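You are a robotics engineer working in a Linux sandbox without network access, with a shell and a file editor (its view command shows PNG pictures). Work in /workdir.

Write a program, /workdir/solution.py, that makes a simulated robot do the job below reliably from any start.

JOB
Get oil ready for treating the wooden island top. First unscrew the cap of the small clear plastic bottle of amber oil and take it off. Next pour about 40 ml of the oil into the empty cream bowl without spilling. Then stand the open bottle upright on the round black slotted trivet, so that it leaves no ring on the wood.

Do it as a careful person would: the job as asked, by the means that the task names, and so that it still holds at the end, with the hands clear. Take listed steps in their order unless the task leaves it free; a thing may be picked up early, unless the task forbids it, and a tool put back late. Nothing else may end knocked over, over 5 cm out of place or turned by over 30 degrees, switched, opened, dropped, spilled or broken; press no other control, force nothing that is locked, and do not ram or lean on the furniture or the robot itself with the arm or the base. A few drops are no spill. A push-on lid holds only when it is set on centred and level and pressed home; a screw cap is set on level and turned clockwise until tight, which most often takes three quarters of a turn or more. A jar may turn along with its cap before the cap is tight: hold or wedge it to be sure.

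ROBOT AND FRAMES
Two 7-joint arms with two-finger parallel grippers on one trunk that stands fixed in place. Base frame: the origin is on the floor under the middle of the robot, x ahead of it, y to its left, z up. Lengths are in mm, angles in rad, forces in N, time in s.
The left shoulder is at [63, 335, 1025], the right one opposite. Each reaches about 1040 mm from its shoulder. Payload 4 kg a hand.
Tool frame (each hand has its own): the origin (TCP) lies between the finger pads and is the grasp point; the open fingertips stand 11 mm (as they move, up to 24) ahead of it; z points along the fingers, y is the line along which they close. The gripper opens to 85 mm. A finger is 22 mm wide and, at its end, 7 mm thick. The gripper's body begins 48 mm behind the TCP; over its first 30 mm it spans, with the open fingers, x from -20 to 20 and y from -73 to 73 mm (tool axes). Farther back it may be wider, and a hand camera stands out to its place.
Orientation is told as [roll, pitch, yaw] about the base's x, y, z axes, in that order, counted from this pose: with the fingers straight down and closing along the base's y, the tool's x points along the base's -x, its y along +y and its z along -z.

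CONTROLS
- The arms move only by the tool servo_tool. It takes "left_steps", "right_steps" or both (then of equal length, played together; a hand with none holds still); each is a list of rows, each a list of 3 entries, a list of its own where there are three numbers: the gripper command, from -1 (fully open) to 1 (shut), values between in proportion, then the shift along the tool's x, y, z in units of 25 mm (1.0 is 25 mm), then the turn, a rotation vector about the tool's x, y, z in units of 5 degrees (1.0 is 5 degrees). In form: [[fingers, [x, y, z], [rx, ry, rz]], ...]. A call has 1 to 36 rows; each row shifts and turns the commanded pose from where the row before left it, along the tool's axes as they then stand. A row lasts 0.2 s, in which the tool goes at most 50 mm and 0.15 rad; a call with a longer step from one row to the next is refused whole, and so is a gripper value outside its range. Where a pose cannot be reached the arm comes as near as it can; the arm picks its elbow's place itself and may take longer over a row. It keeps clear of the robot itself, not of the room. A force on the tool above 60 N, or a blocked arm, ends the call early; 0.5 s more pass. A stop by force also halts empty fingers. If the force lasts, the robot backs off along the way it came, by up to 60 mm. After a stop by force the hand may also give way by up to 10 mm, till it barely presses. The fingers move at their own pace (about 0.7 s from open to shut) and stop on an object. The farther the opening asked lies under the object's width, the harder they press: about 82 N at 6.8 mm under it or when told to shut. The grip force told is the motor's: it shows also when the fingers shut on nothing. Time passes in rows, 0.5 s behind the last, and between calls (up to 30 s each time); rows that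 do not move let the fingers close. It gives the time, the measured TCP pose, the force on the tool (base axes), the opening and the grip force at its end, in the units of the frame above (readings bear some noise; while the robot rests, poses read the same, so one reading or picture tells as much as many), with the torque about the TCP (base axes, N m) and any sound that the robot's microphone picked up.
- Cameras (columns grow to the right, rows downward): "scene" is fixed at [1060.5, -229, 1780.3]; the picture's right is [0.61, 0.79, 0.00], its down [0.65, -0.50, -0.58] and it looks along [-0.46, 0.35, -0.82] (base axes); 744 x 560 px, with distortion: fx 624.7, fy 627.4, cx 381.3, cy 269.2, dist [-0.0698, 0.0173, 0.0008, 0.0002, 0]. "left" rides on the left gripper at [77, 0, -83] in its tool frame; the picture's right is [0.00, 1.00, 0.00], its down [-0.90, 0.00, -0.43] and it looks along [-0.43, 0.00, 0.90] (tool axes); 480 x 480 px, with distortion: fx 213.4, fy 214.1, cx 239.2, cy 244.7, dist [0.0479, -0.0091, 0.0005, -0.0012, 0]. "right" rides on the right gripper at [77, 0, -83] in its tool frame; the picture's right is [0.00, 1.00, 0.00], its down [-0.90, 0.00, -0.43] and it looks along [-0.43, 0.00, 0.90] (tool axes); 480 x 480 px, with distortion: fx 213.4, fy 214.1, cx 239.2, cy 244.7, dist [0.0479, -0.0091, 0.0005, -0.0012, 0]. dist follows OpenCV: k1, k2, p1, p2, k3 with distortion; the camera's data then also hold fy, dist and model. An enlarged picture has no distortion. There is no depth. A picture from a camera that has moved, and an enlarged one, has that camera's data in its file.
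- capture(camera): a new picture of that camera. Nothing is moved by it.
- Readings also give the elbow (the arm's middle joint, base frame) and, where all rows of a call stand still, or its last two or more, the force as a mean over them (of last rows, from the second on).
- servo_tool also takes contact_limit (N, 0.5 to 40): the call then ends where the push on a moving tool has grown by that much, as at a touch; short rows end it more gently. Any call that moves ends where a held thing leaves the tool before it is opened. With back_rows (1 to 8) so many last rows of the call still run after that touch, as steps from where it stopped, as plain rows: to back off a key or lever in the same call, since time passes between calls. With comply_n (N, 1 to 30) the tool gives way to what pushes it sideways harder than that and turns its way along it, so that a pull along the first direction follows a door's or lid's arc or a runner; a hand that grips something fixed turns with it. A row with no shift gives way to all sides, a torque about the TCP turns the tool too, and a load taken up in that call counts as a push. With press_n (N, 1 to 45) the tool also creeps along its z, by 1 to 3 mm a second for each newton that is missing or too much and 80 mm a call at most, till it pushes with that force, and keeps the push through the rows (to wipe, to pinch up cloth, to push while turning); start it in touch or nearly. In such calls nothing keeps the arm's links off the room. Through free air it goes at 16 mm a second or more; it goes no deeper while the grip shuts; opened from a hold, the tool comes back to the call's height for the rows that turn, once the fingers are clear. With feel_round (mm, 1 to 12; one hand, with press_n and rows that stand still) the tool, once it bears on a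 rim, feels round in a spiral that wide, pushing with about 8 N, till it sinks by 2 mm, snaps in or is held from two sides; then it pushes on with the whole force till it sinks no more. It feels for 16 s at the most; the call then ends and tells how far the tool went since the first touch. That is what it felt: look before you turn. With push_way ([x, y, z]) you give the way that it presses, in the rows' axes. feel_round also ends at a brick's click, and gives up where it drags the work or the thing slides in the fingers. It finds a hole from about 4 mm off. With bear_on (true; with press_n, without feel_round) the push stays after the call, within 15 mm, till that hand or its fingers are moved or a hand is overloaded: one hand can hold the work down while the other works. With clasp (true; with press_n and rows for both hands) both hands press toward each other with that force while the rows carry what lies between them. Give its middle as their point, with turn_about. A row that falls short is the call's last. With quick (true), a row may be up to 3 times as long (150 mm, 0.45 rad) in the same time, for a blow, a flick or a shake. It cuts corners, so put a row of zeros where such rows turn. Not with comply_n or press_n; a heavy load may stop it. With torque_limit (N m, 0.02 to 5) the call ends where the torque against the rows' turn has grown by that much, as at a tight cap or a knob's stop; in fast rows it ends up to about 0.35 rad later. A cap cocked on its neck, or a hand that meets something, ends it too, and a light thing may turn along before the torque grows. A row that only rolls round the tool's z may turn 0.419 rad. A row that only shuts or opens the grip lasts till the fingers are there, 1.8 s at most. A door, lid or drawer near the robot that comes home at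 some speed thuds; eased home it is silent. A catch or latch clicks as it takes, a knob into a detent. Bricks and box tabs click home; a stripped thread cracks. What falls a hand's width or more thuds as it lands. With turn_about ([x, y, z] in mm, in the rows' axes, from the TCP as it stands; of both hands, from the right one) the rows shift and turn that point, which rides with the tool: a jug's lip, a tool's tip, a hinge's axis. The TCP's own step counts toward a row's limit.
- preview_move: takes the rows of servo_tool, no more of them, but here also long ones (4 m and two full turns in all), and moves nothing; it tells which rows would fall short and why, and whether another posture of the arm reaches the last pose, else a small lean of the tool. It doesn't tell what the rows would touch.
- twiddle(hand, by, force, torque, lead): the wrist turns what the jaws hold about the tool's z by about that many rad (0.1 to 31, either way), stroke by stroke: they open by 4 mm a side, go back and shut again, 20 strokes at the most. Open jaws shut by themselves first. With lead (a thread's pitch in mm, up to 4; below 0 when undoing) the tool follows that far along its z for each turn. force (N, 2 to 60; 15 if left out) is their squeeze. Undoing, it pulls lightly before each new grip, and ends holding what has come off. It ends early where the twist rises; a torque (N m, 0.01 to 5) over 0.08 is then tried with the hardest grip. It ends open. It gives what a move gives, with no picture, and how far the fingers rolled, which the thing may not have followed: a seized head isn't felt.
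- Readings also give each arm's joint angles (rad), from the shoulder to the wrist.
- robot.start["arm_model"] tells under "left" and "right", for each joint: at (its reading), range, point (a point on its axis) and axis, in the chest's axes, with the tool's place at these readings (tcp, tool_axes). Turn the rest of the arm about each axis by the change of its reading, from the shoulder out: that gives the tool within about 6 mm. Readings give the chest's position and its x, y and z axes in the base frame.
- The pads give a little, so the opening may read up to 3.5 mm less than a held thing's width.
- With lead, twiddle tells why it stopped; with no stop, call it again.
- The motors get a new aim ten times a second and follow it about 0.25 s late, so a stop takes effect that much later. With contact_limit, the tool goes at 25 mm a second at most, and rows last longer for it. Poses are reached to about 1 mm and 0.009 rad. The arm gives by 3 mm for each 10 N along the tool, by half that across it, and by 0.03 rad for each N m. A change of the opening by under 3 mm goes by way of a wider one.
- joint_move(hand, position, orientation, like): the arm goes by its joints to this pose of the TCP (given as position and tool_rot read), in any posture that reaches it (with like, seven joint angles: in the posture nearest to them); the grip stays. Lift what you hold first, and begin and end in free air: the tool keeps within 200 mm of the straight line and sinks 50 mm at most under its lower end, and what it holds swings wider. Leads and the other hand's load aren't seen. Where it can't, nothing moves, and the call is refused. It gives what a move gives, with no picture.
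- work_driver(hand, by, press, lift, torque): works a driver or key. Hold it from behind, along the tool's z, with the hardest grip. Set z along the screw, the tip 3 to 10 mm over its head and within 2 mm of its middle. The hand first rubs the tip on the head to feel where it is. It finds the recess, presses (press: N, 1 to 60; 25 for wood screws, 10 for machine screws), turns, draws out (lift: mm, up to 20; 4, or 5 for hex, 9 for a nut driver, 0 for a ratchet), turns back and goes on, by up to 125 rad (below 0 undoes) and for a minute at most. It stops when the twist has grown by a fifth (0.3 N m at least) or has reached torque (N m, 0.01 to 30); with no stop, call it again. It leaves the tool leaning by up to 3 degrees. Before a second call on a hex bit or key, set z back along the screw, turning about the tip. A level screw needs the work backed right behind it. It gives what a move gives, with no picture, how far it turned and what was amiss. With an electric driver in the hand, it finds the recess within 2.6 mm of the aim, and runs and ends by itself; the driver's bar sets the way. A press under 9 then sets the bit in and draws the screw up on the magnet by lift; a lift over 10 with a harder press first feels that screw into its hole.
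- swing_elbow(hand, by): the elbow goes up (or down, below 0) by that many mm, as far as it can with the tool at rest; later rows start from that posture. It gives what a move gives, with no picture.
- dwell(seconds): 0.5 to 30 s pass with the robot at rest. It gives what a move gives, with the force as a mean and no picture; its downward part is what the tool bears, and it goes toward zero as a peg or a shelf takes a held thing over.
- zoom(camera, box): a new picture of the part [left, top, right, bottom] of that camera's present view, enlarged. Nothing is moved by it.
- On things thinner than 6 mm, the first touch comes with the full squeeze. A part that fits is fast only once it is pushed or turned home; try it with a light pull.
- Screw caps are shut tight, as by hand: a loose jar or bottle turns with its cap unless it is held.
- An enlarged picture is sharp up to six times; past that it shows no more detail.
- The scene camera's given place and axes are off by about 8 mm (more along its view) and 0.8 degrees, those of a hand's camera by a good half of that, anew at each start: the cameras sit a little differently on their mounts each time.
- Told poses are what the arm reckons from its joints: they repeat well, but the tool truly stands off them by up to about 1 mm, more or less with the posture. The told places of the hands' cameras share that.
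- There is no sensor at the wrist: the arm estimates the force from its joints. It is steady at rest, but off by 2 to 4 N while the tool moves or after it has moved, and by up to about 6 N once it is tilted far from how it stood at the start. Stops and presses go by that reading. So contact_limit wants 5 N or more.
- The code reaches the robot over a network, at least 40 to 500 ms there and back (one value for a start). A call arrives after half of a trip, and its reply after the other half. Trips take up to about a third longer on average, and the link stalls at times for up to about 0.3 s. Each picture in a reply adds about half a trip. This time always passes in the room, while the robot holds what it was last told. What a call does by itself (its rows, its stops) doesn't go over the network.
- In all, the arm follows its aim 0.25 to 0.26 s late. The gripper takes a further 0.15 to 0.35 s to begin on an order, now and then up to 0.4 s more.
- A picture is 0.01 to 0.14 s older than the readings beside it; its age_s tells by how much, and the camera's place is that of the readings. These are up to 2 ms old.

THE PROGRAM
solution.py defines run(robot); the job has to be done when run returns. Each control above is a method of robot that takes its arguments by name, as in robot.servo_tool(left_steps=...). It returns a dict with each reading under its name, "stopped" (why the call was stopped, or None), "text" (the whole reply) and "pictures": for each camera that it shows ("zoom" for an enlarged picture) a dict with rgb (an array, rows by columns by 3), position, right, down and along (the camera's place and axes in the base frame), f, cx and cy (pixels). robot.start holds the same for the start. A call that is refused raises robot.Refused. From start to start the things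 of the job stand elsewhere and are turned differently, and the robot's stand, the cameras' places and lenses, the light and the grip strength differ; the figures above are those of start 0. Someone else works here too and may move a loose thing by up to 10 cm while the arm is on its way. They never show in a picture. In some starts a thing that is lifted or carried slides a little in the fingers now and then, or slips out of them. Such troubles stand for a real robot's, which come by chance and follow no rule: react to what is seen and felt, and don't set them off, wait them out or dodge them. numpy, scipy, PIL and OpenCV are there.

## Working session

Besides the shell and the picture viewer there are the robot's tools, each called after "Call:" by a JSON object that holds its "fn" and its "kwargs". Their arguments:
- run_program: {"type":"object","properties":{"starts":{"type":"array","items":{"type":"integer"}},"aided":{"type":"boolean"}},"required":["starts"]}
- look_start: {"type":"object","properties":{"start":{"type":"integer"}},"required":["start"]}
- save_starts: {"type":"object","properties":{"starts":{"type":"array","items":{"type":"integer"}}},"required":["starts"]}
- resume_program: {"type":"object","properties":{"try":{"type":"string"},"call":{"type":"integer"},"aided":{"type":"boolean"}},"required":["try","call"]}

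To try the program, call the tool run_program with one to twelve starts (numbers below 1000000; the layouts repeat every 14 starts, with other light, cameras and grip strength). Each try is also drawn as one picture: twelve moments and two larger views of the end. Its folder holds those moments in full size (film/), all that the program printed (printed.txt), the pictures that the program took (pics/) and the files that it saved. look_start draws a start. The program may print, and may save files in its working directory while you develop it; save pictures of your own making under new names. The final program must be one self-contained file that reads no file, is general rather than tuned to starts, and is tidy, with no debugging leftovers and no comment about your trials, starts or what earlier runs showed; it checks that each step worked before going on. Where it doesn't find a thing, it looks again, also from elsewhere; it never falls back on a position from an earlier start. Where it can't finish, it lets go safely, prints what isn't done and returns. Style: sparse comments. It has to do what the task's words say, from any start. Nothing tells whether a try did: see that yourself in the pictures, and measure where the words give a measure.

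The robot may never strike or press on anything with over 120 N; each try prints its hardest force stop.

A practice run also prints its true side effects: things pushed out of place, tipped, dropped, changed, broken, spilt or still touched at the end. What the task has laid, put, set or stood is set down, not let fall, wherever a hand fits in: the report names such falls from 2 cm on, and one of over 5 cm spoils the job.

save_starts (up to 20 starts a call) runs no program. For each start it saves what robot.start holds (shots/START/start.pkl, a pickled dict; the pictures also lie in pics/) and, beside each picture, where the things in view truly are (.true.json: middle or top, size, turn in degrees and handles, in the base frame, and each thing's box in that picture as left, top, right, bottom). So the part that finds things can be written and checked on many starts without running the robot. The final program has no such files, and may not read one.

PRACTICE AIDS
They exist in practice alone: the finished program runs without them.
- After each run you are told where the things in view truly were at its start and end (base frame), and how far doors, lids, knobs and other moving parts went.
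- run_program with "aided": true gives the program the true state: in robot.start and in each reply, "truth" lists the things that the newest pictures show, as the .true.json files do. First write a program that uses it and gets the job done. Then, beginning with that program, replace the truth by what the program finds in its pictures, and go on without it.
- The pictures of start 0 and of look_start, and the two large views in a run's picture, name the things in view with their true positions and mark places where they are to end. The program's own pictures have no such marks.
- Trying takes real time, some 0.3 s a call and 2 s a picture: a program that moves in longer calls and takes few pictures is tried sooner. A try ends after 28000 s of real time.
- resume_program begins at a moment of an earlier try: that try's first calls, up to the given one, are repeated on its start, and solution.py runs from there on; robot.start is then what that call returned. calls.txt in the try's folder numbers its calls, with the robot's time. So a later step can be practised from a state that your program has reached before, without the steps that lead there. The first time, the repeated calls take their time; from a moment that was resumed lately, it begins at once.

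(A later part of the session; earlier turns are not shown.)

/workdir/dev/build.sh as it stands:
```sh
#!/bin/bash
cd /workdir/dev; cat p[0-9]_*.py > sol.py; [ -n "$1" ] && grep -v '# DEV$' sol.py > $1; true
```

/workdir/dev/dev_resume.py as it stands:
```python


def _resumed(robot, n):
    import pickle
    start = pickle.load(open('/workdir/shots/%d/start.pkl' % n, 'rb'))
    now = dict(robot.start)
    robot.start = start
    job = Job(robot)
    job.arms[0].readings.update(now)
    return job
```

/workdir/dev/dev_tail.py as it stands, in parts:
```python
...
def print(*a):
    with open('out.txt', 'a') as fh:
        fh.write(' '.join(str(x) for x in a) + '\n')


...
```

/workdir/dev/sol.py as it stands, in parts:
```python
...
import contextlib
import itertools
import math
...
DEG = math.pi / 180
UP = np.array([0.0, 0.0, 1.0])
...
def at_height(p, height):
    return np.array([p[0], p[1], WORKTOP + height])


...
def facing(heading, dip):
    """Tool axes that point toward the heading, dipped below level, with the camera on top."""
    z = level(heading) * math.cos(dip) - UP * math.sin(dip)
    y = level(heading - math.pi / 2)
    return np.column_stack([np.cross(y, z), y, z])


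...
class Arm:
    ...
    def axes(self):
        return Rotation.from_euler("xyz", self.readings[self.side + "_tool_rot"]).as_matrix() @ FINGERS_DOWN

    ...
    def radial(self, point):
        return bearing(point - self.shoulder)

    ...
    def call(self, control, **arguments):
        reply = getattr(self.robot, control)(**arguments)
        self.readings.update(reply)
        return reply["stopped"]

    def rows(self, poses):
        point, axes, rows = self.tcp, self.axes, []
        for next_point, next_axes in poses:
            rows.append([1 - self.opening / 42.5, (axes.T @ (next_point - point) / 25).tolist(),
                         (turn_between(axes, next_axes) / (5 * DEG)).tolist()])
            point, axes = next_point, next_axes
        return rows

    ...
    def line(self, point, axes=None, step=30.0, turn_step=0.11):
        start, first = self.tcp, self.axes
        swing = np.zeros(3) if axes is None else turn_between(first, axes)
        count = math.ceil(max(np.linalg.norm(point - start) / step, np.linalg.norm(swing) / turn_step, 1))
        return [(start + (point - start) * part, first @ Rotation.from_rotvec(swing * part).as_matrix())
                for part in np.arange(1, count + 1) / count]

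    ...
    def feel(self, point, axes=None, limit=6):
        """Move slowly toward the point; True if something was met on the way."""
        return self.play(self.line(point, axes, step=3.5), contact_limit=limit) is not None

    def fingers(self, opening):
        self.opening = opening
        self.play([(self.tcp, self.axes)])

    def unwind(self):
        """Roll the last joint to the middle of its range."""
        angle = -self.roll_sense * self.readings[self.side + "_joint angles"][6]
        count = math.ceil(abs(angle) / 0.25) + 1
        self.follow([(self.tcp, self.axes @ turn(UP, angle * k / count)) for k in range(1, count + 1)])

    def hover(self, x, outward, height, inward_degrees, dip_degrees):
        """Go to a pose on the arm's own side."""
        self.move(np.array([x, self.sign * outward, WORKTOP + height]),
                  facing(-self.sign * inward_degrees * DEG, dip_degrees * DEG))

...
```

Call:
{"fn": "run_program", "kwargs": {"starts": [133,134,136,137,138,139,140,141,142,143,145,146]}}

```text
start 133: the program ran to its end; ended at 249 s after 109 calls; force stops 0; side effects: none; picture: runs/022_start133/film.png
truly, at the start (base frame, mm): block oil bottle middle [792.0, 56.0, 989.0], turned 90.0 degrees; prep bowl middle [768.0, 413.0, 949.0], turned -23.0 degrees; trivet top [771.0, -254.0, 933.0], turned -25.0 degrees
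truly, at the end (base frame, mm): block oil bottle middle [770.0, -251.0, 1007.0], turned 71.0 degrees; prep bowl middle [768.0, 413.0, 949.0], turned -23.0 degrees; trivet top [771.0, -254.0, 933.0], turned -25.0 degrees; lid middle [672.0, -80.0, 923.0], turned -105.0 degrees; trivet middle [771.0, -254.0, 924.0], turned -25.0 degrees; wooden spoon middle [605.0, -430.0, 923.0], turned 92.0 degrees; turner middle [635.0, -652.0, 1063.0], turned 90.0 degrees; egg middle [939.0, -9.0, 943.0], turned -132.0 degrees; slotted spoon middle [614.0, -669.0, 1061.0], turned 97.0 degrees; egg bowl middle [935.0, 10.0, 949.0], turned 0.0 degrees; wooden spatula middle [659.0, -678.0, 1051.0], turned 78.0 degrees; egg middle [939.0, 34.0, 944.0], turned -160.0 degrees; kitchen scale tare button middle [911.0, -445.0, 934.0], slid to -0.0 (shut 0.0, open 2.0); kitchen scale middle [825.0, -500.0, 924.0], turned 90.0 degrees
truly, parts that move: gadget drawer slides from 0 (shut) to 470 (open) mm: 0 at the start, 0 to 0 on the way, 0 at the end; kitchen scale tare button slides from 0 (shut) to 2 (open) mm: -0 at the start, -0 to -0 on the way, -0 at the end
Done: the cap is off, 39 ml are in the bowl and the bottle stands on the trivet.

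start 134: the program ran to its end; ended at 217 s after 107 calls; force stops 0; side effects: none; picture: runs/022_start134/film.png
truly, at the start (base frame, mm): block oil bottle middle [661.0, 11.0, 989.0], turned 48.0 degrees; prep bowl middle [793.0, 387.0, 949.0], turned 113.0 degrees; trivet top [821.0, -220.0, 933.0], turned 31.0 degrees; lid middle [661.0, 11.0, 1058.0], turned 48.0 degrees
truly, at the end (base frame, mm): block oil bottle middle [821.0, -216.0, 1007.0], turned 55.0 degrees; prep bowl middle [793.0, 387.0, 949.0], turned 113.0 degrees; trivet top [821.0, -220.0, 933.0], turned 31.0 degrees; lid middle [675.0, -92.0, 923.0], turned -127.0 degrees; trivet middle [821.0, -220.0, 924.0], turned 31.0 degrees; wooden spoon middle [646.0, -380.0, 923.0], turned 92.0 degrees; turner middle [676.0, -602.0, 1063.0], turned 90.0 degrees; slotted spoon middle [655.0, -619.0, 1061.0], turned 97.0 degrees; wooden spatula middle [700.0, -628.0, 1051.0], turned 78.0 degrees; kitchen scale middle [866.0, -450.0, 924.0], turned 90.0 degrees; egg middle [980.0, 41.0, 943.0], turned -132.0 degrees; utensil crock middle [676.0, -660.0, 988.0], turned 0.0 degrees; egg bowl middle [976.0, 60.0, 949.0], turned 0.0 degrees; egg middle [980.0, 84.0, 944.0], turned -160.0 degrees; kitchen scale tare button middle [952.0, -395.0, 934.0], slid to -0.0 (shut 0.0, open 2.0)
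truly, parts that move: gadget drawer slides from 0 (shut) to 470 (open) mm: 0 at the start, 0 to 0 on the way, 0 at the end; kitchen scale tare button slides from 0 (shut) to 2 (open) mm: -0 at the start, -0 to -0 on the way, -0 at the end; cloth drawer slides from 0 (shut) to 470 (open) mm: 0 at the start, 0 to 0 on the way, 0 at the end
Done: the cap is off, 39 ml are in the bowl and the bottle stands on the trivet.

start 136: the program ran to its end; ended at 264 s after 110 calls; force stops 0; side effects: none; picture: runs/022_start136/film.png
truly, at the start (base frame, mm): block oil bottle middle [682.0, 154.0, 989.0], turned -47.0 degrees; prep bowl middle [692.0, 314.0, 949.0], turned -48.0 degrees; trivet top [740.0, -76.0, 933.0], turned 80.0 degrees; lid middle [682.0, 154.0, 1058.0], turned -47.0 degrees
truly, at the end (base frame, mm): block oil bottle middle [743.0, -74.0, 1007.0], turned -76.0 degrees; prep bowl middle [692.0, 314.0, 949.0], turned -48.0 degrees; trivet top [740.0, -76.0, 933.0], turned 80.0 degrees; trivet middle [740.0, -76.0, 924.0], turned 80.0 degrees; lid middle [624.0, -377.0, 923.0], turned 74.0 degrees; wooden spoon middle [680.0, -367.0, 923.0], turned 92.0 degrees; gadget drawer middle [806.0, 96.0, 769.0], slid to 0.0 (shut 0.0, open 470.0); egg middle [1014.0, 54.0, 943.0], turned -132.0 degrees; egg bowl middle [1010.0, 73.0, 949.0], turned 0.0 degrees
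truly, parts that move: gadget drawer slides from 0 (shut) to 470 (open) mm: 0 at the start, 0 to 0 on the way, 0 at the end; kitchen scale tare button slides from 0 (shut) to 2 (open) mm: -0 at the start, -0 to -0 on the way, -0 at the end
Done: the cap is off, 42 ml are in the bowl and the bottle stands on the trivet.

start 137: the program ran to its end; ended at 235 s after 111 calls; force stops 0; side effects: none; picture: runs/022_start137/film.png
truly, at the start (base frame, mm): block oil bottle middle [634.0, -63.0, 989.0], turned 89.0 degrees; prep bowl middle [916.0, 249.0, 949.0], turned 163.0 degrees; trivet top [789.0, -28.0, 933.0], turned 83.0 degrees; lid middle [634.0, -63.0, 1058.0], turned 89.0 degrees
truly, at the end (base frame, mm): block oil bottle middle [792.0, -28.0, 1007.0], turned 107.0 degrees; prep bowl middle [916.0, 249.0, 949.0], turned 163.0 degrees; trivet top [789.0, -28.0, 933.0], turned 83.0 degrees; trivet middle [789.0, -28.0, 924.0], turned 83.0 degrees; lid middle [708.0, -197.0, 923.0], turned -95.0 degrees; wooden spoon middle [745.0, -430.0, 923.0], turned 92.0 degrees; gadget drawer middle [806.0, 96.0, 769.0], slid to 0.0 (shut 0.0, open 470.0)
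truly, parts that move: gadget drawer slides from 0 (shut) to 470 (open) mm: 0 at the start, 0 to 0 on the way, 0 at the end; cloth drawer slides from 0 (shut) to 470 (open) mm: 0 at the start, 0 to 0 on the way, 0 at the end
Done: the cap is off, 37 ml are in the bowl and the bottle stands on the trivet.

start 138: the program ran to its end; ended at 267 s after 108 calls; force stops 0; side effects: none; picture: runs/022_start138/film.png
truly, at the start (base frame, mm): block oil bottle middle [693.0, -14.0, 989.0], turned 105.0 degrees; prep bowl middle [792.0, 234.0, 949.0], turned 170.0 degrees; trivet top [778.0, -250.0, 933.0], turned -14.0 degrees; lid middle [693.0, -14.0, 1058.0], turned 105.0 degrees
truly, at the end (base frame, mm): block oil bottle middle [780.0, -247.0, 1007.0], turned 96.0 degrees; prep bowl middle [792.0, 234.0, 949.0], turned 170.0 degrees; trivet top [778.0, -250.0, 933.0], turned -14.0 degrees; lid middle [670.0, -96.0, 923.0], turned -81.0 degrees; trivet middle [778.0, -250.0, 924.0], turned -14.0 degrees; wooden spoon middle [614.0, -430.0, 923.0], turned 92.0 degrees; turner middle [644.0, -652.0, 1063.0], turned 90.0 degrees; kitchen scale middle [834.0, -500.0, 924.0], turned 90.0 degrees; egg middle [948.0, -9.0, 943.0], turned -132.0 degrees; egg bowl middle [944.0, 10.0, 949.0], turned 0.0 degrees; utensil crock middle [644.0, -710.0, 988.0], turned 0.0 degrees; egg middle [948.0, 34.0, 944.0], turned -160.0 degrees; kitchen scale tare button middle [920.0, -445.0, 934.0], slid to -0.0 (shut 0.0, open 2.0)
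truly, parts that move: gadget drawer slides from 0 (shut) to 470 (open) mm: 0 at the start, 0 to 0 on the way, 0 at the end; kitchen scale tare button slides from 0 (shut) to 2 (open) mm: -0 at the start, -0 to -0 on the way, -0 at the end; cloth drawer slides from 0 (shut) to 470 (open) mm: 0 at the start, 0 to 0 on the way, 0 at the end
Done: the cap is off, 39 ml are in the bowl and the bottle stands on the trivet.

start 139: the program ran to its end; ended at 254 s after 103 calls; force stops 0; side effects: none; picture: runs/022_start139/film.png
truly, at the start (base frame, mm): block oil bottle middle [834.0, 206.0, 989.0], turned -63.0 degrees; prep bowl middle [670.0, 338.0, 949.0], turned -39.0 degrees; trivet top [780.0, -33.0, 933.0], turned 78.0 degrees
truly, at the end (base frame, mm): block oil bottle middle [780.0, -37.0, 1007.0], turned -103.0 degrees; prep bowl middle [670.0, 338.0, 949.0], turned -39.0 degrees; trivet top [780.0, -33.0, 933.0], turned 78.0 degrees; lid middle [639.0, -52.0, 923.0], turned 69.0 degrees; trivet middle [780.0, -33.0, 924.0], turned 78.0 degrees; wooden spoon middle [680.0, -311.0, 923.0], turned 92.0 degrees; gadget drawer middle [806.0, 146.0, 769.0], slid to 0.0 (shut 0.0, open 470.0); egg middle [1014.0, 110.0, 943.0], turned -132.0 degrees; egg bowl middle [1010.0, 129.0, 949.0], turned 0.0 degrees; egg middle [1014.0, 153.0, 944.0], turned -160.0 degrees; kitchen scale middle [900.0, -381.0, 924.0], turned 90.0 degrees
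truly, parts that move: gadget drawer slides from 0 (shut) to 470 (open) mm: 0 at the start, 0 to 0 on the way, 0 at the end; kitchen scale tare button slides from 0 (shut) to 2 (open) mm: -0 at the start, -0 to -0 on the way, -0 at the end
Done: the cap is off, 39 ml are in the bowl and the bottle stands on the trivet.

start 140: the program ran to its end; ended at 194 s after 95 calls; force stops 0; side effects: none; picture: runs/022_start140/film.png
truly, at the start (base frame, mm): block oil bottle middle [705.0, 40.0, 989.0], turned 25.0 degrees; prep bowl middle [792.0, 242.0, 949.0], turned 68.0 degrees; trivet top [817.0, -116.0, 933.0], turned -90.0 degrees; lid middle [705.0, 40.0, 1058.0], turned 25.0 degrees
truly, at the end (base frame, mm): block oil bottle middle [816.0, -114.0, 1007.0], turned 15.0 degrees; prep bowl middle [792.0, 242.0, 949.0], turned 68.0 degrees; trivet top [817.0, -116.0, 933.0], turned -90.0 degrees; trivet middle [817.0, -116.0, 924.0], turned -90.0 degrees; lid middle [692.0, -377.0, 923.0], turned 172.0 degrees; wooden spoon middle [780.0, -380.0, 923.0], turned 92.0 degrees; turner middle [810.0, -602.0, 1063.0], turned 90.0 degrees; wooden spatula middle [834.0, -628.0, 1051.0], turned 78.0 degrees
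truly, parts that move: gadget drawer slides from 0 (shut) to 470 (open) mm: 0 at the start, 0 to 0 on the way, 0 at the end; cloth drawer slides from 0 (shut) to 470 (open) mm: 0 at the start, 0 to 0 on the way, 0 at the end; kitchen scale tare button slides from 0 (shut) to 2 (open) mm: -0 at the start, -0 to -0 on the way, -0 at the end
Done: the cap is off, 39 ml are in the bowl and the bottle stands on the trivet.

start 141: the program ran to its end; ended at 242 s after 103 calls; force stops 0; side effects: none; picture: runs/022_start141/film.png
truly, at the start (base frame, mm): block oil bottle middle [791.0, 75.0, 989.0], turned 22.0 degrees; prep bowl middle [742.0, 266.0, 949.0], turned 129.0 degrees; trivet top [829.0, -95.0, 933.0], turned 172.0 degrees
truly, at the end (base frame, mm): block oil bottle middle [830.0, -94.0, 1007.0], turned 15.0 degrees; prep bowl middle [742.0, 266.0, 949.0], turned 129.0 degrees; trivet top [829.0, -95.0, 933.0], turned 172.0 degrees; trivet middle [829.0, -95.0, 924.0], turned 172.0 degrees; lid middle [708.0, -207.0, 923.0], turned 173.0 degrees; wooden spoon middle [777.0, -430.0, 923.0], turned 92.0 degrees
truly, parts that move: gadget drawer slides from 0 (shut) to 470 (open) mm: 0 at the start, 0 to 0 on the way, 0 at the end; kitchen scale tare button slides from 0 (shut) to 2 (open) mm: -0 at the start, -0 to -0 on the way, -0 at the end
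Done: the cap is off, 39 ml are in the bowl and the bottle stands on the trivet.

start 142: the program ran to its end; ended at 215 s after 107 calls; force stops 0; side effects: block oil/cap on the floor; picture: runs/022_start142/film.png
truly, at the start (base frame, mm): block oil bottle middle [865.0, -81.0, 989.0], turned 175.0 degrees; prep bowl middle [758.0, 234.0, 949.0], turned 123.0 degrees; trivet top [836.0, -236.0, 933.0], turned -16.0 degrees
truly, at the end (base frame, mm): block oil bottle middle [838.0, -236.0, 1007.0], turned 159.0 degrees; prep bowl middle [758.0, 234.0, 949.0], turned 123.0 degrees; trivet top [836.0, -236.0, 933.0], turned -16.0 degrees; wooden spoon middle [680.0, -399.0, 923.0], turned 92.0 degrees; trivet middle [836.0, -236.0, 924.0], turned -16.0 degrees; turner middle [710.0, -621.0, 1063.0], turned 90.0 degrees; slotted spoon middle [689.0, -638.0, 1061.0], turned 97.0 degrees; wooden spatula middle [734.0, -647.0, 1051.0], turned 78.0 degrees; utensil crock middle [710.0, -679.0, 988.0], turned 0.0 degrees; kitchen scale middle [900.0, -469.0, 924.0], turned 90.0 degrees; egg middle [1014.0, 22.0, 943.0], turned -132.0 degrees; egg bowl middle [1010.0, 41.0, 949.0], turned 0.0 degrees; egg middle [1014.0, 65.0, 944.0], turned -160.0 degrees; kitchen scale tare button middle [986.0, -414.0, 934.0], slid to -0.0 (shut 0.0, open 2.0)
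truly, parts that move: gadget drawer slides from 0 (shut) to 470 (open) mm: 0 at the start, 0 to 0 on the way, 0 at the end; kitchen scale tare button slides from 0 (shut) to 2 (open) mm: -0 at the start, -0 to -0 on the way, -0 at the end
Starting the step anew: the right hand lost what it held.
The cap is off, but it fell instead of being set down.
Done: the cap is off, 40 ml are in the bowl and the bottle stands on the trivet.

start 143: the program ran to its end; ended at 220 s after 102 calls; force stops 0; side effects: none; picture: runs/022_start143/film.png
truly, at the start (base frame, mm): block oil bottle middle [653.0, 59.0, 989.0], turned 127.0 degrees; prep bowl middle [807.0, 292.0, 949.0], turned 112.0 degrees; trivet top [864.0, -102.0, 933.0], turned -43.0 degrees; lid middle [653.0, 59.0, 1058.0], turned 127.0 degrees
truly, at the end (base frame, mm): block oil bottle middle [865.0, -105.0, 1007.0], turned 141.0 degrees; prep bowl middle [807.0, 292.0, 949.0], turned 112.0 degrees; trivet top [864.0, -102.0, 933.0], turned -43.0 degrees; lid middle [693.0, -149.0, 923.0], turned -49.0 degrees; trivet middle [864.0, -102.0, 924.0], turned -43.0 degrees; wooden spoon middle [768.0, -430.0, 923.0], turned 92.0 degrees; gadget drawer middle [806.0, 96.0, 769.0], slid to 0.0 (shut 0.0, open 470.0); egg bowl middle [1098.0, 10.0, 949.0], turned 0.0 degrees; egg middle [1102.0, -9.0, 943.0], turned -132.0 degrees; egg middle [1102.0, 34.0, 944.0], turned -160.0 degrees; turner middle [798.0, -652.0, 1063.0], turned 90.0 degrees; slotted spoon middle [777.0, -669.0, 1061.0], turned 97.0 degrees
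truly, parts that move: gadget drawer slides from 0 (shut) to 470 (open) mm: 0 at the start, 0 to 0 on the way, 0 at the end; cloth drawer slides from 0 (shut) to 470 (open) mm: 0 at the start, 0 to 0 on the way, 0 at the end; kitchen scale tare button slides from 0 (shut) to 2 (open) mm: -0 at the start, -0 to -0 on the way, -0 at the end
Done: the cap is off, 40 ml are in the bowl and the bottle stands on the trivet.

start 145: the program ran to its end; ended at 232 s after 107 calls; force stops 0; side effects: none; picture: runs/022_start145/film.png
truly, at the start (base frame, mm): block oil bottle middle [758.0, -54.0, 989.0], turned 84.0 degrees; prep bowl middle [685.0, 187.0, 949.0], turned 126.0 degrees; trivet top [940.0, -305.0, 933.0], turned -179.0 degrees; lid middle [758.0, -54.0, 1058.0], turned 84.0 degrees
truly, at the end (base frame, mm): block oil bottle middle [943.0, -302.0, 1007.0], turned 77.0 degrees; prep bowl middle [685.0, 187.0, 949.0], turned 126.0 degrees; trivet top [940.0, -305.0, 933.0], turned -179.0 degrees; wooden spoon middle [739.0, -430.0, 923.0], turned 92.0 degrees; trivet middle [940.0, -305.0, 924.0], turned -179.0 degrees; kitchen scale middle [959.0, -500.0, 924.0], turned 90.0 degrees; kitchen scale tare button middle [1045.0, -445.0, 934.0], slid to -0.0 (shut 0.0, open 2.0); turner middle [769.0, -652.0, 1063.0], turned 90.0 degrees; wooden spatula middle [793.0, -678.0, 1051.0], turned 78.0 degrees; slotted spoon middle [748.0, -669.0, 1061.0], turned 97.0 degrees; egg middle [1073.0, -9.0, 943.0], turned -132.0 degrees; egg bowl middle [1069.0, 10.0, 949.0], turned 0.0 degrees; egg middle [1073.0, 34.0, 944.0], turned -160.0 degrees; utensil crock middle [769.0, -710.0, 988.0], turned 0.0 degrees
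truly, parts that move: gadget drawer slides from 0 (shut) to 470 (open) mm: 0 at the start, 0 to 0 on the way, 0 at the end; kitchen scale tare button slides from 0 (shut) to 2 (open) mm: -0 at the start, -0 to -0 on the way, -0 at the end; cloth drawer slides from 0 (shut) to 470 (open) mm: 0 at the start, 0 to 0 on the way, 0 at the end
Done: the cap is off, 40 ml are in the bowl and the bottle stands on the trivet.

start 146: the program ran to its end; ended at 270 s after 116 calls; force stops 0; side effects: none; picture: runs/022_start146/film.png
truly, at the start (base frame, mm): block oil bottle middle [660.0, 202.0, 989.0], turned -129.0 degrees; prep bowl middle [853.0, 378.0, 949.0], turned 57.0 degrees; trivet top [674.0, -98.0, 933.0], turned 73.0 degrees; lid middle [660.0, 202.0, 1058.0], turned -129.0 degrees; trivet middle [674.0, -98.0, 924.0], turned 73.0 degrees
truly, at the end (base frame, mm): block oil bottle middle [670.0, -101.0, 1007.0], turned -126.0 degrees; prep bowl middle [853.0, 378.0, 949.0], turned 57.0 degrees; trivet top [674.0, -98.0, 933.0], turned 73.0 degrees; trivet middle [674.0, -98.0, 924.0], turned 73.0 degrees; wooden spoon middle [639.0, -380.0, 923.0], turned 92.0 degrees; lid middle [721.0, -284.0, 923.0], turned 33.0 degrees; turner middle [669.0, -602.0, 1063.0], turned 90.0 degrees
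truly, parts that move: gadget drawer slides from 0 (shut) to 470 (open) mm: 0 at the start, 0 to 0 on the way, 0 at the end; kitchen scale tare button slides from 0 (shut) to 2 (open) mm: -0 at the start, -0 to -0 on the way, -0 at the end; cloth drawer slides from 0 (shut) to 470 (open) mm: 0 at the start, 0 to 0 on the way, 0 at the end
Done: the cap is off, 42 ml are in the bowl and the bottle stands on the trivet.
```

```bash
cd /workdir/runs/022_start142; ls; sed -n 18,40p calls.txt | cut -c1-260; ls pics film | tr '\n' ' ' | cut -c1-900
```

```text
calls.txt
film
film.png
pics
printed.txt
solution.py
18 23.8 s zoom
19 25.9 s servo_tool
20 25.9 s zoom
21 29.2 s servo_tool
22 29.3 s zoom
23 33.3 s servo_tool
24 35.6 s servo_tool
25 62.8 s twiddle
26 65.9 s servo_tool
27 66.0 s zoom
28 69.9 s servo_tool
29 71.9 s servo_tool
30 77.2 s servo_tool
31 77.2 s zoom
32 78.2 s servo_tool
33 78.3 s capture
34 80.2 s servo_tool
35 81.3 s servo_tool
36 82.1 s servo_tool
37 82.2 s zoom
38 85.6 s servo_tool
39 86.4 s servo_tool
40 89.9 s servo_tool
film: 00_0s.png 01_14s.png 02_26s.png 03_70s.png 04_82s.png 05_97s.png 06_112s.png 07_128s.png 08_149s.png 09_179s.png 10_202s.png 11_215s.png  pics: 000_left.json 000_left.png 000_right.json 000_right.png 000_scene.json 000_scene.png 009_left.json 009_left.png 010_zoom.json 010_zoom.png 012_zoom.json 012_zoom.png 014_zoom.json 014_zoom.png 017_zoom.json 017_zoom.png 019_zoom.json 019_zoom.png 021_zoom.json 021_zoom.png 024_zoom.json 024_zoom.png 026_zoom.json 026_zoom.png 033_zoom.json 033_zoom.png 039_zoom.json 039_zoom.png 041_right.json 041_right.png 045_zoom.json 045_zoom.png 051_zoom.json 051_zoom.png 052_zoom.json 052_zoom.png 054_zoom.json 054_zoom.png 057_zoom.json 057_zoom.png 058_zoom.json 058_zoom.png 061_zoom.json 061_zoom.png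 064_zoom.json 064_zoom.png 066_zoom.json 066_zoom.png 069_zoom.json 069_zoom.png 071_zoom.json 071_zoom.png 074_zoom.json 074_zoom.png 076_zoom.json 0
```

View /workdir/runs/022_start142/film.png

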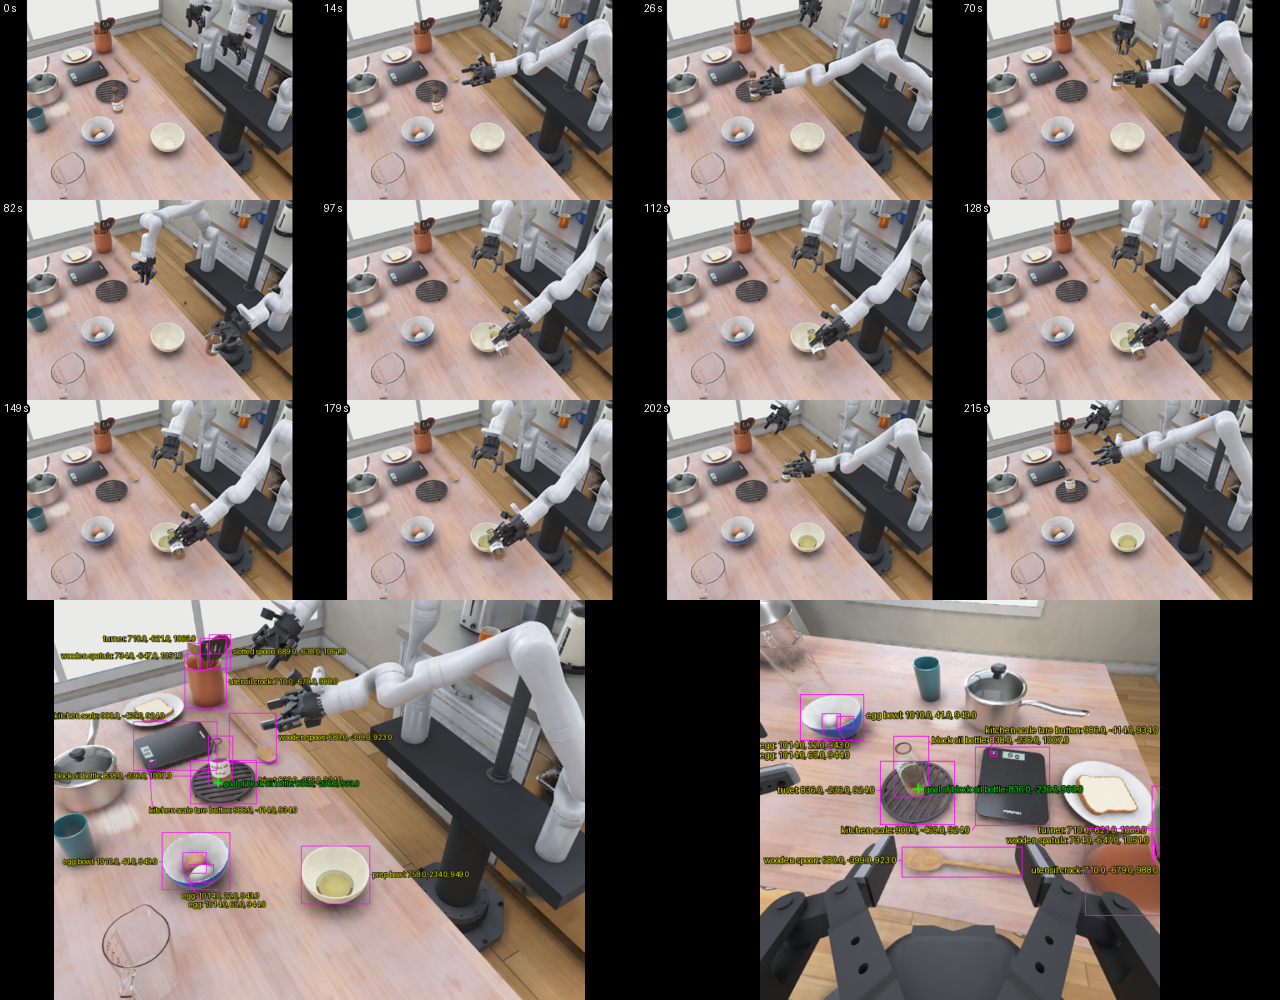

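```bash
cd /workdir/dev; python3 - <<'E'
import glob, numpy as np, cv2
from PIL import Image
tiles=[]
for d in sorted(glob.glob('/workdir/runs/022_start*')):
    fs=sorted(f for f in glob.glob(d+'/pics/*.png') if ('right' in f[-10:] or 'left' in f[-9:]) and int(f.split('/')[-1][:3])>30)
    im=np.array(Image.open(fs[0]).convert('RGB'))[230:400,155:325]
    im=cv2.resize(im,(340,340),interpolation=cv2.INTER_CUBIC); cv2.putText(im,d[-3:],(5,20),0,0.7,(255,0,255),2); tiles.append(im)
Image.fromarray(np.vstack([np.hstack(tiles[i:i+4]) for i in (0,4,8)])).save('/tmp/m.png')
E
cat ../runs/022_start142/printed.txt
```

```text
Starting the step anew: the right hand lost what it held.
The cap is off, but it fell instead of being set down.
Done: the cap is off, 40 ml are in the bowl and the bottle stands on the trivet.
```

View /tmp/m.png

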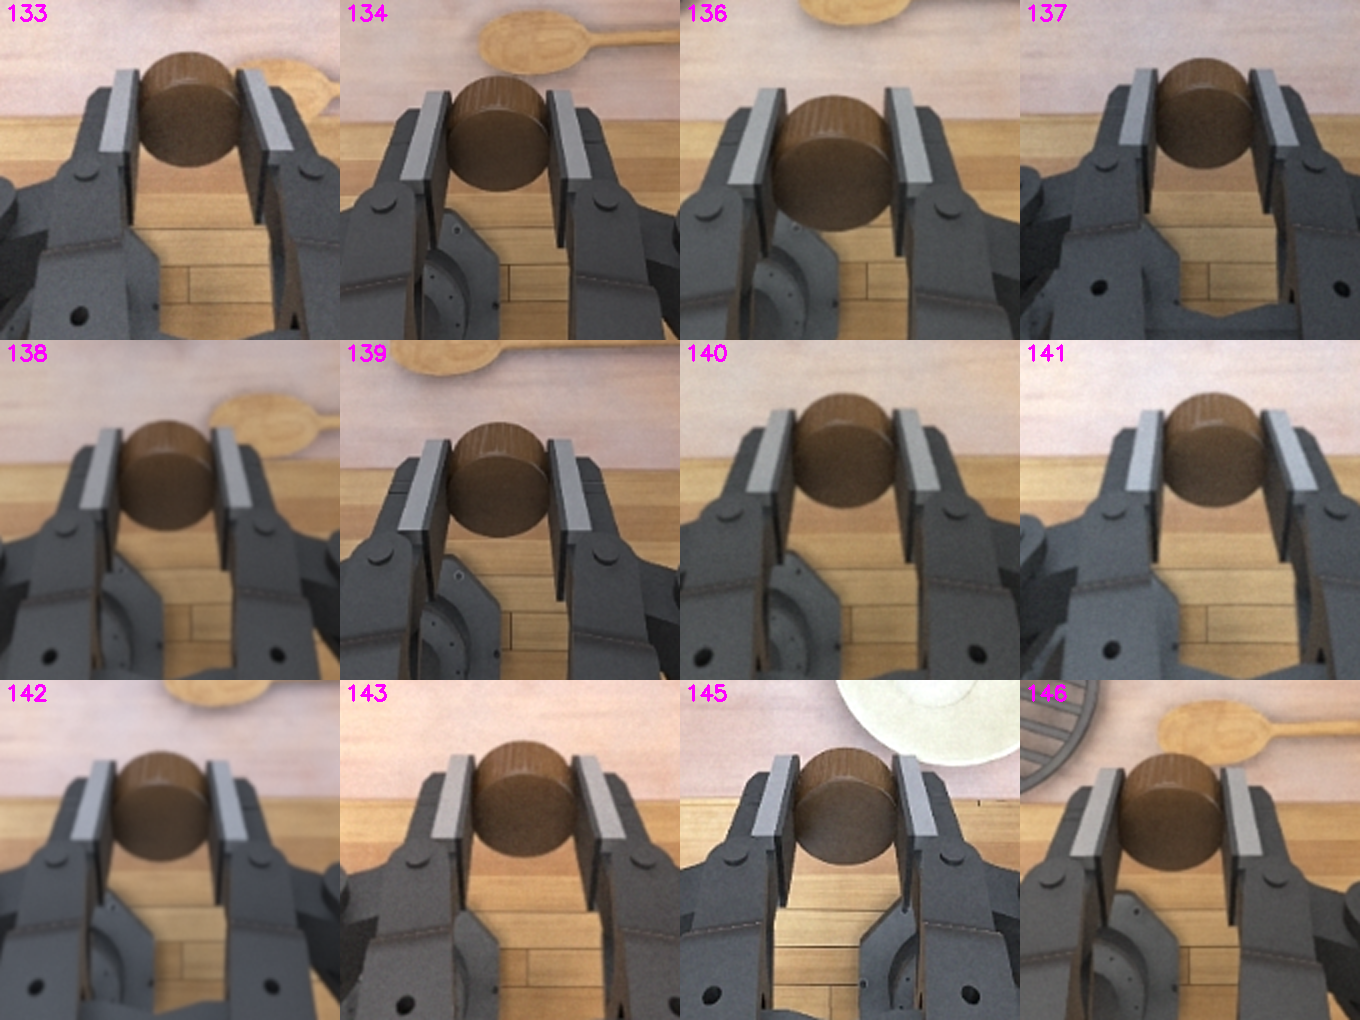

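Call:
{"fn": "save_starts", "kwargs": {"starts": [142]}}

```text
shots/142: start.pkl, pics/000_scene.true.json, pics/000_right.true.json, pics/000_left.true.json
```

```bash
cd /workdir/dev; cat > x_cap.py <<'E'


def run(robot):
    job = _resumed(robot, 142)
    arm = job.arms[1]
    arm.opening = 24
    def rep(tag):
        r = robot.capture(camera='right')
        for o in r.get('truth') or []:
            if o['name'] == 'lid':
                print(tag, arm.readings['time'], arm.width, arm.readings['right_grip_force'], (np.array(o['centre']) - arm.tcp) @ arm.axes, o.get('tilt'))
    rep('start')
    spot = at_height(arm.tcp, 0)
    print(spot, arm.tcp)
    poses = arm.line(spot + 45 * UP, facing(arm.radial(spot), 90 * DEG), step=20)
    for p in poses:
        print(arm.call('servo_tool', right_steps=arm.rows([p])))
        rep('down')
E
./build.sh; cat sol.py dev_resume.py x_cap.py > ../solution.py; sed -i '1,/^import itertools/s/^import itertools/import itertools/' ../solution.py; echo 'np.set_printoptions(precision=1, suppress=True)' >> ../solution.py
```

```text
(no output)
```

Call:
{"fn": "resume_program", "kwargs": {"try": "022_start142", "call": 34, "aided": true}}

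```text
start 142: the program ran to its end; ended at 85 s after 11 calls; force stops 0; side effects: block oil/cap on the floor; block oil is still touched; picture: runs/024_start142/film.png
truly, at the start (base frame, mm): block oil bottle middle [865.0, -81.0, 989.0], turned 175.0 degrees; prep bowl middle [758.0, 234.0, 949.0], turned 123.0 degrees; trivet top [836.0, -236.0, 933.0], turned -16.0 degrees
truly, at the end (base frame, mm): block oil bottle middle [665.0, 417.0, 1088.0], turned -162.0 degrees; prep bowl middle [758.0, 234.0, 949.0], turned 123.0 degrees; trivet top [836.0, -236.0, 933.0], turned -16.0 degrees; trivet middle [836.0, -236.0, 924.0], turned -16.0 degrees; wooden spoon middle [680.0, -399.0, 923.0], turned 92.0 degrees; gadget drawer middle [806.0, 96.0, 769.0], slid to 0.0 (shut 0.0, open 470.0); egg middle [1014.0, 22.0, 943.0], turned -132.0 degrees; egg bowl middle [1010.0, 41.0, 949.0], turned 0.0 degrees; egg middle [1014.0, 65.0, 944.0], turned -160.0 degrees; kitchen scale middle [900.0, -469.0, 924.0], turned 90.0 degrees; kitchen scale tare button middle [986.0, -414.0, 934.0], slid to -0.0 (shut 0.0, open 2.0)
truly, parts that move: gadget drawer slides from 0 (shut) to 470 (open) mm: 0 at the start, 0 to 0 on the way, 0 at the end; kitchen scale tare button slides from 0 (shut) to 2 (open) mm: -0 at the start, -0 to -0 on the way, -0 at the end
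start 80.2 27.1 1.6 [-183.1  -23.7  157.1] 162
[ 684.3 -114.9  915. ] [ 684.3 -114.9 1050.2]
stopped in row 1 (right hand): the held thing left the tool; the commanded pose is now the measured one
None
None
None
None
```

```bash
cd /workdir/dev; python3 - <<'E'
s=open('x_cap.py').read()
s=s[:s.index("    spot = at_height")]+'''    spot = np.array([684., -116., 915.])
    poses = arm.line(spot + 135 * UP, facing(arm.radial(spot), 75 * DEG))
    for p in poses:
        print(arm.call('servo_tool', right_steps=arm.rows([p])), arm.tcp)
        rep('down')
'''
open('x_cap.py','w').write(s)
E
cat sol.py dev_resume.py x_cap.py > ../solution.py; echo 'np.set_printoptions(precision=1, suppress=True)' >> ../solution.py
```

```text
(no output)
```

Call:
{"fn": "resume_program", "kwargs": {"try": "022_start142", "call": 33, "aided": true}}

```text
start 142: the program ran to its end; ended at 84 s after 13 calls; force stops 0; side effects: block oil/cap on the floor; block oil is still touched; picture: runs/025_start142/film.png
truly, at the start (base frame, mm): block oil bottle middle [865.0, -81.0, 989.0], turned 175.0 degrees; prep bowl middle [758.0, 234.0, 949.0], turned 123.0 degrees; trivet top [836.0, -236.0, 933.0], turned -16.0 degrees
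truly, at the end (base frame, mm): block oil bottle middle [665.0, 417.0, 1089.0], turned -162.0 degrees; prep bowl middle [758.0, 234.0, 949.0], turned 123.0 degrees; trivet top [836.0, -236.0, 933.0], turned -16.0 degrees; trivet middle [836.0, -236.0, 924.0], turned -16.0 degrees; wooden spoon middle [680.0, -399.0, 923.0], turned 92.0 degrees; egg middle [1014.0, 22.0, 943.0], turned -132.0 degrees; gadget drawer middle [806.0, 96.0, 769.0], slid to 0.0 (shut 0.0, open 470.0); egg bowl middle [1010.0, 41.0, 949.0], turned 0.0 degrees; egg middle [1014.0, 65.0, 944.0], turned -160.0 degrees; kitchen scale middle [900.0, -469.0, 924.0], turned 90.0 degrees; kitchen scale tare button middle [986.0, -414.0, 934.0], slid to -0.0 (shut 0.0, open 2.0)
truly, parts that move: gadget drawer slides from 0 (shut) to 470 (open) mm: 0 at the start, 0 to 0 on the way, 0 at the end; kitchen scale tare button slides from 0 (shut) to 2 (open) mm: -0 at the start, -0 to -0 on the way, -0 at the end
start 78.3 28.8 45.5 [-0.1 -0.2 12.6] 30
None [ 614.1 -228.4 1116.8]
down 79.7 28.8 45.1 [-1.1 -0.2 12.7] 28
None [ 627.9 -205.3 1103.4]
down 80.5 28.8 44.2 [-0.6  0.1 13.4] 25
None [ 642.7 -183.1 1090.1]
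down 81.4 28.8 44.8 [-0.5 -0.5 12.9] 23
None [ 655.1 -160.7 1076.8]
down 82.3 28.8 44.7 [-0.6  0.  13.4] 20
None [ 670.2 -138.  1063.3]
down 83.3 22.1 0.7 [-194.4  -15.3   92.7] 150
stopped in row 1 (right hand): the held thing left the tool; the commanded pose is now the measured one [ 676.1 -127.7 1055.5]
```

```bash
cd /workdir/dev; python3 - <<'E'
s=open('x_cap.py').read()
s=s.replace("    arm.opening = 24\n","    arm.opening = 24\n    arm.fingers(OPEN)\n")
s=s.replace("        rep('down')\n","        rep('down')\n    for k in range(3):\n        arm.call('dwell', seconds=0.5); rep('wait')\n        print([(o['centre'], o.get('tilt')) for o in robot.capture(camera='scene')['truth'] if o['name'] == 'lid'])\n")
s=s.replace("(np.array(o['centre']) - arm.tcp) @ arm.axes,","(np.array(o['centre']) - arm.tcp) @ arm.axes, o['centre'],")
s+="OPEN = 27.8\n"
open('x_cap.py','w').write(s)
E
cat sol.py dev_resume.py x_cap.py > ../solution.py; echo 'np.set_printoptions(precision=1, suppress=True)' >> ../solution.py
```

```text
(no output)
```

Call:
{"fn": "resume_program", "kwargs": {"try": "022_start142", "call": 33, "aided": true}}

```text
start 142: the program ran to its end; ended at 89 s after 23 calls; force stops 0; side effects: block oil is still touched; picture: runs/026_start142/film.png
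truly, at the start (base frame, mm): block oil bottle middle [865.0, -81.0, 989.0], turned 175.0 degrees; prep bowl middle [758.0, 234.0, 949.0], turned 123.0 degrees; trivet top [836.0, -236.0, 933.0], turned -16.0 degrees
truly, at the end (base frame, mm): block oil bottle middle [665.0, 417.0, 1089.0], turned -162.0 degrees; prep bowl middle [758.0, 234.0, 949.0], turned 123.0 degrees; trivet top [836.0, -236.0, 933.0], turned -16.0 degrees; lid middle [712.0, -37.0, 930.0], turned -100.0 degrees; trivet middle [836.0, -236.0, 924.0], turned -16.0 degrees; wooden spoon middle [680.0, -399.0, 923.0], turned 92.0 degrees; egg middle [1014.0, 22.0, 943.0], turned -132.0 degrees; egg bowl middle [1010.0, 41.0, 949.0], turned 0.0 degrees; egg middle [1014.0, 65.0, 944.0], turned -160.0 degrees; kitchen scale middle [900.0, -469.0, 924.0], turned 90.0 degrees; kitchen scale tare button middle [986.0, -414.0, 934.0], slid to -0.0 (shut 0.0, open 2.0)
truly, parts that move: kitchen scale tare button slides from 0 (shut) to 2 (open) mm: -0 at the start, -0 to -0 on the way, -0 at the end
start 80.0 28.1 0.1 [-22.3 -78.6 217.5] [689.0, -172.0, 930.0] 90
None [ 614.2 -228.5 1117.4]
down 80.9 28.1 0.0 [  -0.1 -133.8  209.8] [703.0, -91.0, 930.0] 90
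None [ 628.2 -204.8 1102.7]
down 81.8 28.1 0.0 [  18.  -149.1  197.6] [711.0, -47.0, 930.0] 90
None [ 641.6 -182.6 1090.3]
down 82.8 28.1 0.1 [  27.4 -133.5  182.4] [712.0, -37.0, 930.0] 90
None [ 656.3 -161.1 1076.4]
down 83.7 28.3 0.1 [  26.7 -109.4  165.1] [712.0, -37.0, 930.0] 90
None [ 669.4 -137.7 1063.3]
down 84.5 28.3 0.0 [ 25.9 -87.  146.5] [712.0, -37.0, 930.0] 90
None [ 685.1 -116.6 1050.4]
down 85.4 28.1 0.1 [ 18.8 -65.8 129.9] [712.0, -37.0, 930.0] 90
wait 86.6 28.1 0.0 [ 19.4 -65.  129.3] [712.0, -37.0, 930.0] 90
[([712.0, -37.0, 930.0], 90)]
wait 87.8 28.1 0.0 [ 19.6 -65.  129.1] [712.0, -37.0, 930.0] 90
[([712.0, -37.0, 930.0], 90)]
wait 89.1 28.1 0.1 [ 19.6 -65.  129.1] [712.0, -37.0, 930.0] 90
[([712.0, -37.0, 930.0], 90)]
```

```bash
cd /workdir/dev; sed -i 's/^OPEN = .*/OPEN = 25.6/; s/    arm.fingers(OPEN)/    arm.opening = OPEN/' x_cap.py; cat sol.py dev_resume.py x_cap.py > ../solution.py; echo 'np.set_printoptions(precision=1, suppress=True)' >> ../solution.py
```

```text
(no output)
```

Call:
{"fn": "resume_program", "kwargs": {"try": "022_start142", "call": 25, "aided": true}}

```text
start 142: the program ran to its end; ended at 97 s after 68 calls; force stops 0; side effects: block oil tipped; block oil is still touched; block oil/cap is still touched; picture: runs/027_start142/film.png
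truly, at the start (base frame, mm): block oil bottle middle [865.0, -81.0, 989.0], turned 175.0 degrees; prep bowl middle [758.0, 234.0, 949.0], turned 123.0 degrees; trivet top [836.0, -236.0, 933.0], turned -16.0 degrees
truly, at the end (base frame, mm): block oil bottle middle [675.0, -40.0, 1017.0], turned 172.0 degrees; prep bowl middle [758.0, 234.0, 949.0], turned 123.0 degrees; trivet top [836.0, -236.0, 933.0], turned -16.0 degrees; lid middle [692.0, -80.0, 1074.0], turned 88.0 degrees; trivet middle [836.0, -236.0, 924.0], turned -16.0 degrees; wooden spoon middle [680.0, -399.0, 923.0], turned 92.0 degrees; gadget drawer middle [806.0, 96.0, 769.0], slid to 0.0 (shut 0.0, open 470.0); egg middle [1014.0, 22.0, 943.0], turned -132.0 degrees; egg bowl middle [1010.0, 41.0, 949.0], turned 0.0 degrees; egg middle [1014.0, 65.0, 944.0], turned -160.0 degrees; kitchen scale middle [900.0, -469.0, 924.0], turned 90.0 degrees; kitchen scale tare button middle [986.0, -414.0, 934.0], slid to -0.0 (shut 0.0, open 2.0)
truly, parts that move: gadget drawer slides from 0 (shut) to 470 (open) mm: 0 at the start, 0 to 0 on the way, 0 at the end; kitchen scale tare button slides from 0 (shut) to 2 (open) mm: -0 at the start, -0 to -0 on the way, -0 at the end
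  -75.2 1129.5]
down 72.3 29.3 33.6 [-0.9  0.6 13.3] [646.0, -74.0, 1117.0] 21
None [ 645.9  -79.1 1124.9]
down 73.3 30.0 35.0 [-1.3 -0.2 12.5] [650.0, -79.0, 1113.0] 25
None [ 647.   -79.1 1121.8]
down 74.2 30.5 37.9 [-1.3 -0.1 12.4] [651.0, -79.0, 1110.0] 26
None [ 648.2  -81.5 1114.7]
down 75.0 31.2 41.7 [-1.9 -0.1 11.2] [652.0, -82.0, 1104.0] 27
None [ 649.7  -83.  1113.7]
down 75.9 31.2 44.7 [-1.3 -0.  11.1] [653.0, -83.0, 1103.0] 29
stopped in row 1 (right hand): the held thing left the tool; the commanded pose is now the measured one [ 649.4  -84.7 1108. ]
down 77.1 31.2 31.7 [ 0.6  0.3 10.4] [652.0, -83.0, 1098.0] 29
None [ 650.6  -85.9 1106. ]
down 78.5 31.2 45.0 [ 1.8  0.2 10.5] [653.0, -83.0, 1096.0] 30
stopped in row 1 (right hand): the held thing left the tool; the commanded pose is now the measured one [ 652.1  -85.8 1103.3]
down 79.8 31.2 43.6 [ 2.7 -0.4 10.8] [654.0, -82.0, 1093.0] 29
None [ 654.   -88.4 1098.4]
down 81.1 31.2 45.2 [ 3.4  0.6 10.2] [657.0, -84.0, 1089.0] 30
None [ 658.   -89.3 1095.7]
down 82.8 32.9 71.0 [ 6.2  0.3 11.2] [662.0, -82.0, 1086.0] 30
None [ 658.8  -92.  1091.8]
down 83.6 32.9 74.5 [ 7.4  1.  10.6] [664.0, -84.0, 1083.0] 31
stopped in row 1 (right hand): the held thing left the tool; the commanded pose is now the measured one [ 661.   -90.  1088.6]
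down 84.8 32.4 35.1 [10.4 -0.1 11.1] [667.0, -79.0, 1080.0] 29
None [ 661.6  -94.9 1082.7]
down 86.2 32.4 56.2 [11.9 -0.2 11.4] [669.0, -83.0, 1074.0] 30
stopped in row 1 (right hand): the held thing left the tool; the commanded pose is now the measured one [ 679.9 -114.6 1068. ]
down 87.7 25.2 0.1 [ 26.8 -12.5  -4.6] [684.0, -86.0, 1076.0] 37
None [ 672.3 -105.7 1070.4]
down 88.6 25.2 0.2 [24.2 -2.4 -1.4] [685.0, -86.0, 1077.0] 37
None [ 675.4 -107.4 1067.9]
down 89.4 25.7 0.1 [24.6 -8.1 -3.2] [686.0, -85.0, 1076.0] 37
None [ 677.2 -109.4 1063.6]
down 90.3 25.7 0.4 [ 25.5 -13.4  -6.4] [687.0, -84.0, 1075.0] 37
None [ 678.9 -111.3 1058.9]
down 91.2 25.7 0.9 [ 25.1 -17.7  -9. ] [688.0, -84.0, 1073.0] 38
None [ 681.7 -114.8 1054.2]
down 92.0 25.7 0.0 [ 26.9 -26.5 -14.8] [690.0, -81.0, 1075.0] 37
None [ 683.3 -116.8 1049.3]
down 92.9 25.2 0.1 [ 26.1 -31.7 -18.8] [692.0, -80.0, 1074.0] 37
wait 94.1 25.2 0.0 [ 26.1 -31.6 -18.7] [692.0, -80.0, 1074.0] 37
[([692.0, -80.0, 1074.0], 37)]
wait 95.3 25.2 0.0 [ 26.1 -31.6 -18.7] [692.0, -80.0, 1074.0] 37
[([692.0, -80.0, 1074.0], 37)]
wait 96.6 25.2 0.0 [ 26.1 -31.6 -18.7] [692.0, -80.0, 1074.0] 37
[([692.0, -80.0, 1074.0], 37)]
```

```bash
cd /workdir/dev; cat > x_cap.py <<'E'


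def run(robot):
    job = _resumed(robot, 142)
    arm = job.arms[1]
    arm.opening = OPEN
    def rep(tag):
        r = robot.capture(camera='right')
        for o in (r.get('truth') or []) + robot.capture(camera='scene')['truth']:
            if o['name'] == 'lid':
                print(tag, arm.readings['time'], arm.width, arm.readings['right_grip_force'], (np.array(o['centre']) - arm.tcp) @ arm.axes, o['centre'], o.get('tilt'), arm.tcp)
                return
    arm.feel(arm.tcp - 45 * arm.axes[:, 2], limit=12)
    arm.unwind()
    arm.hover(600, 250, 215, 0, 60)
    rep('hover')
    for goal, dip in PATH:
        goal = np.array(goal, float)
        for p in arm.line(goal, facing(arm.radial(goal), dip * DEG)):
            stopped = arm.call('servo_tool', right_steps=arm.rows([p]))
            rep('go')
            if arm.width < 27:
                for k in range(2):
                    arm.call('dwell', seconds=1); rep('wait')
                return
OPEN = 25.8
PATH = [((690, -280, 1050), 75), ((690, -280, 960), 90), ((690, -200, 960), 90), ((690, -300, 960), 90)]
np.set_printoptions(precision=1, suppress=True)
E
cat sol.py dev_resume.py x_cap.py > ../solution.py
```

```text
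(no output)
```

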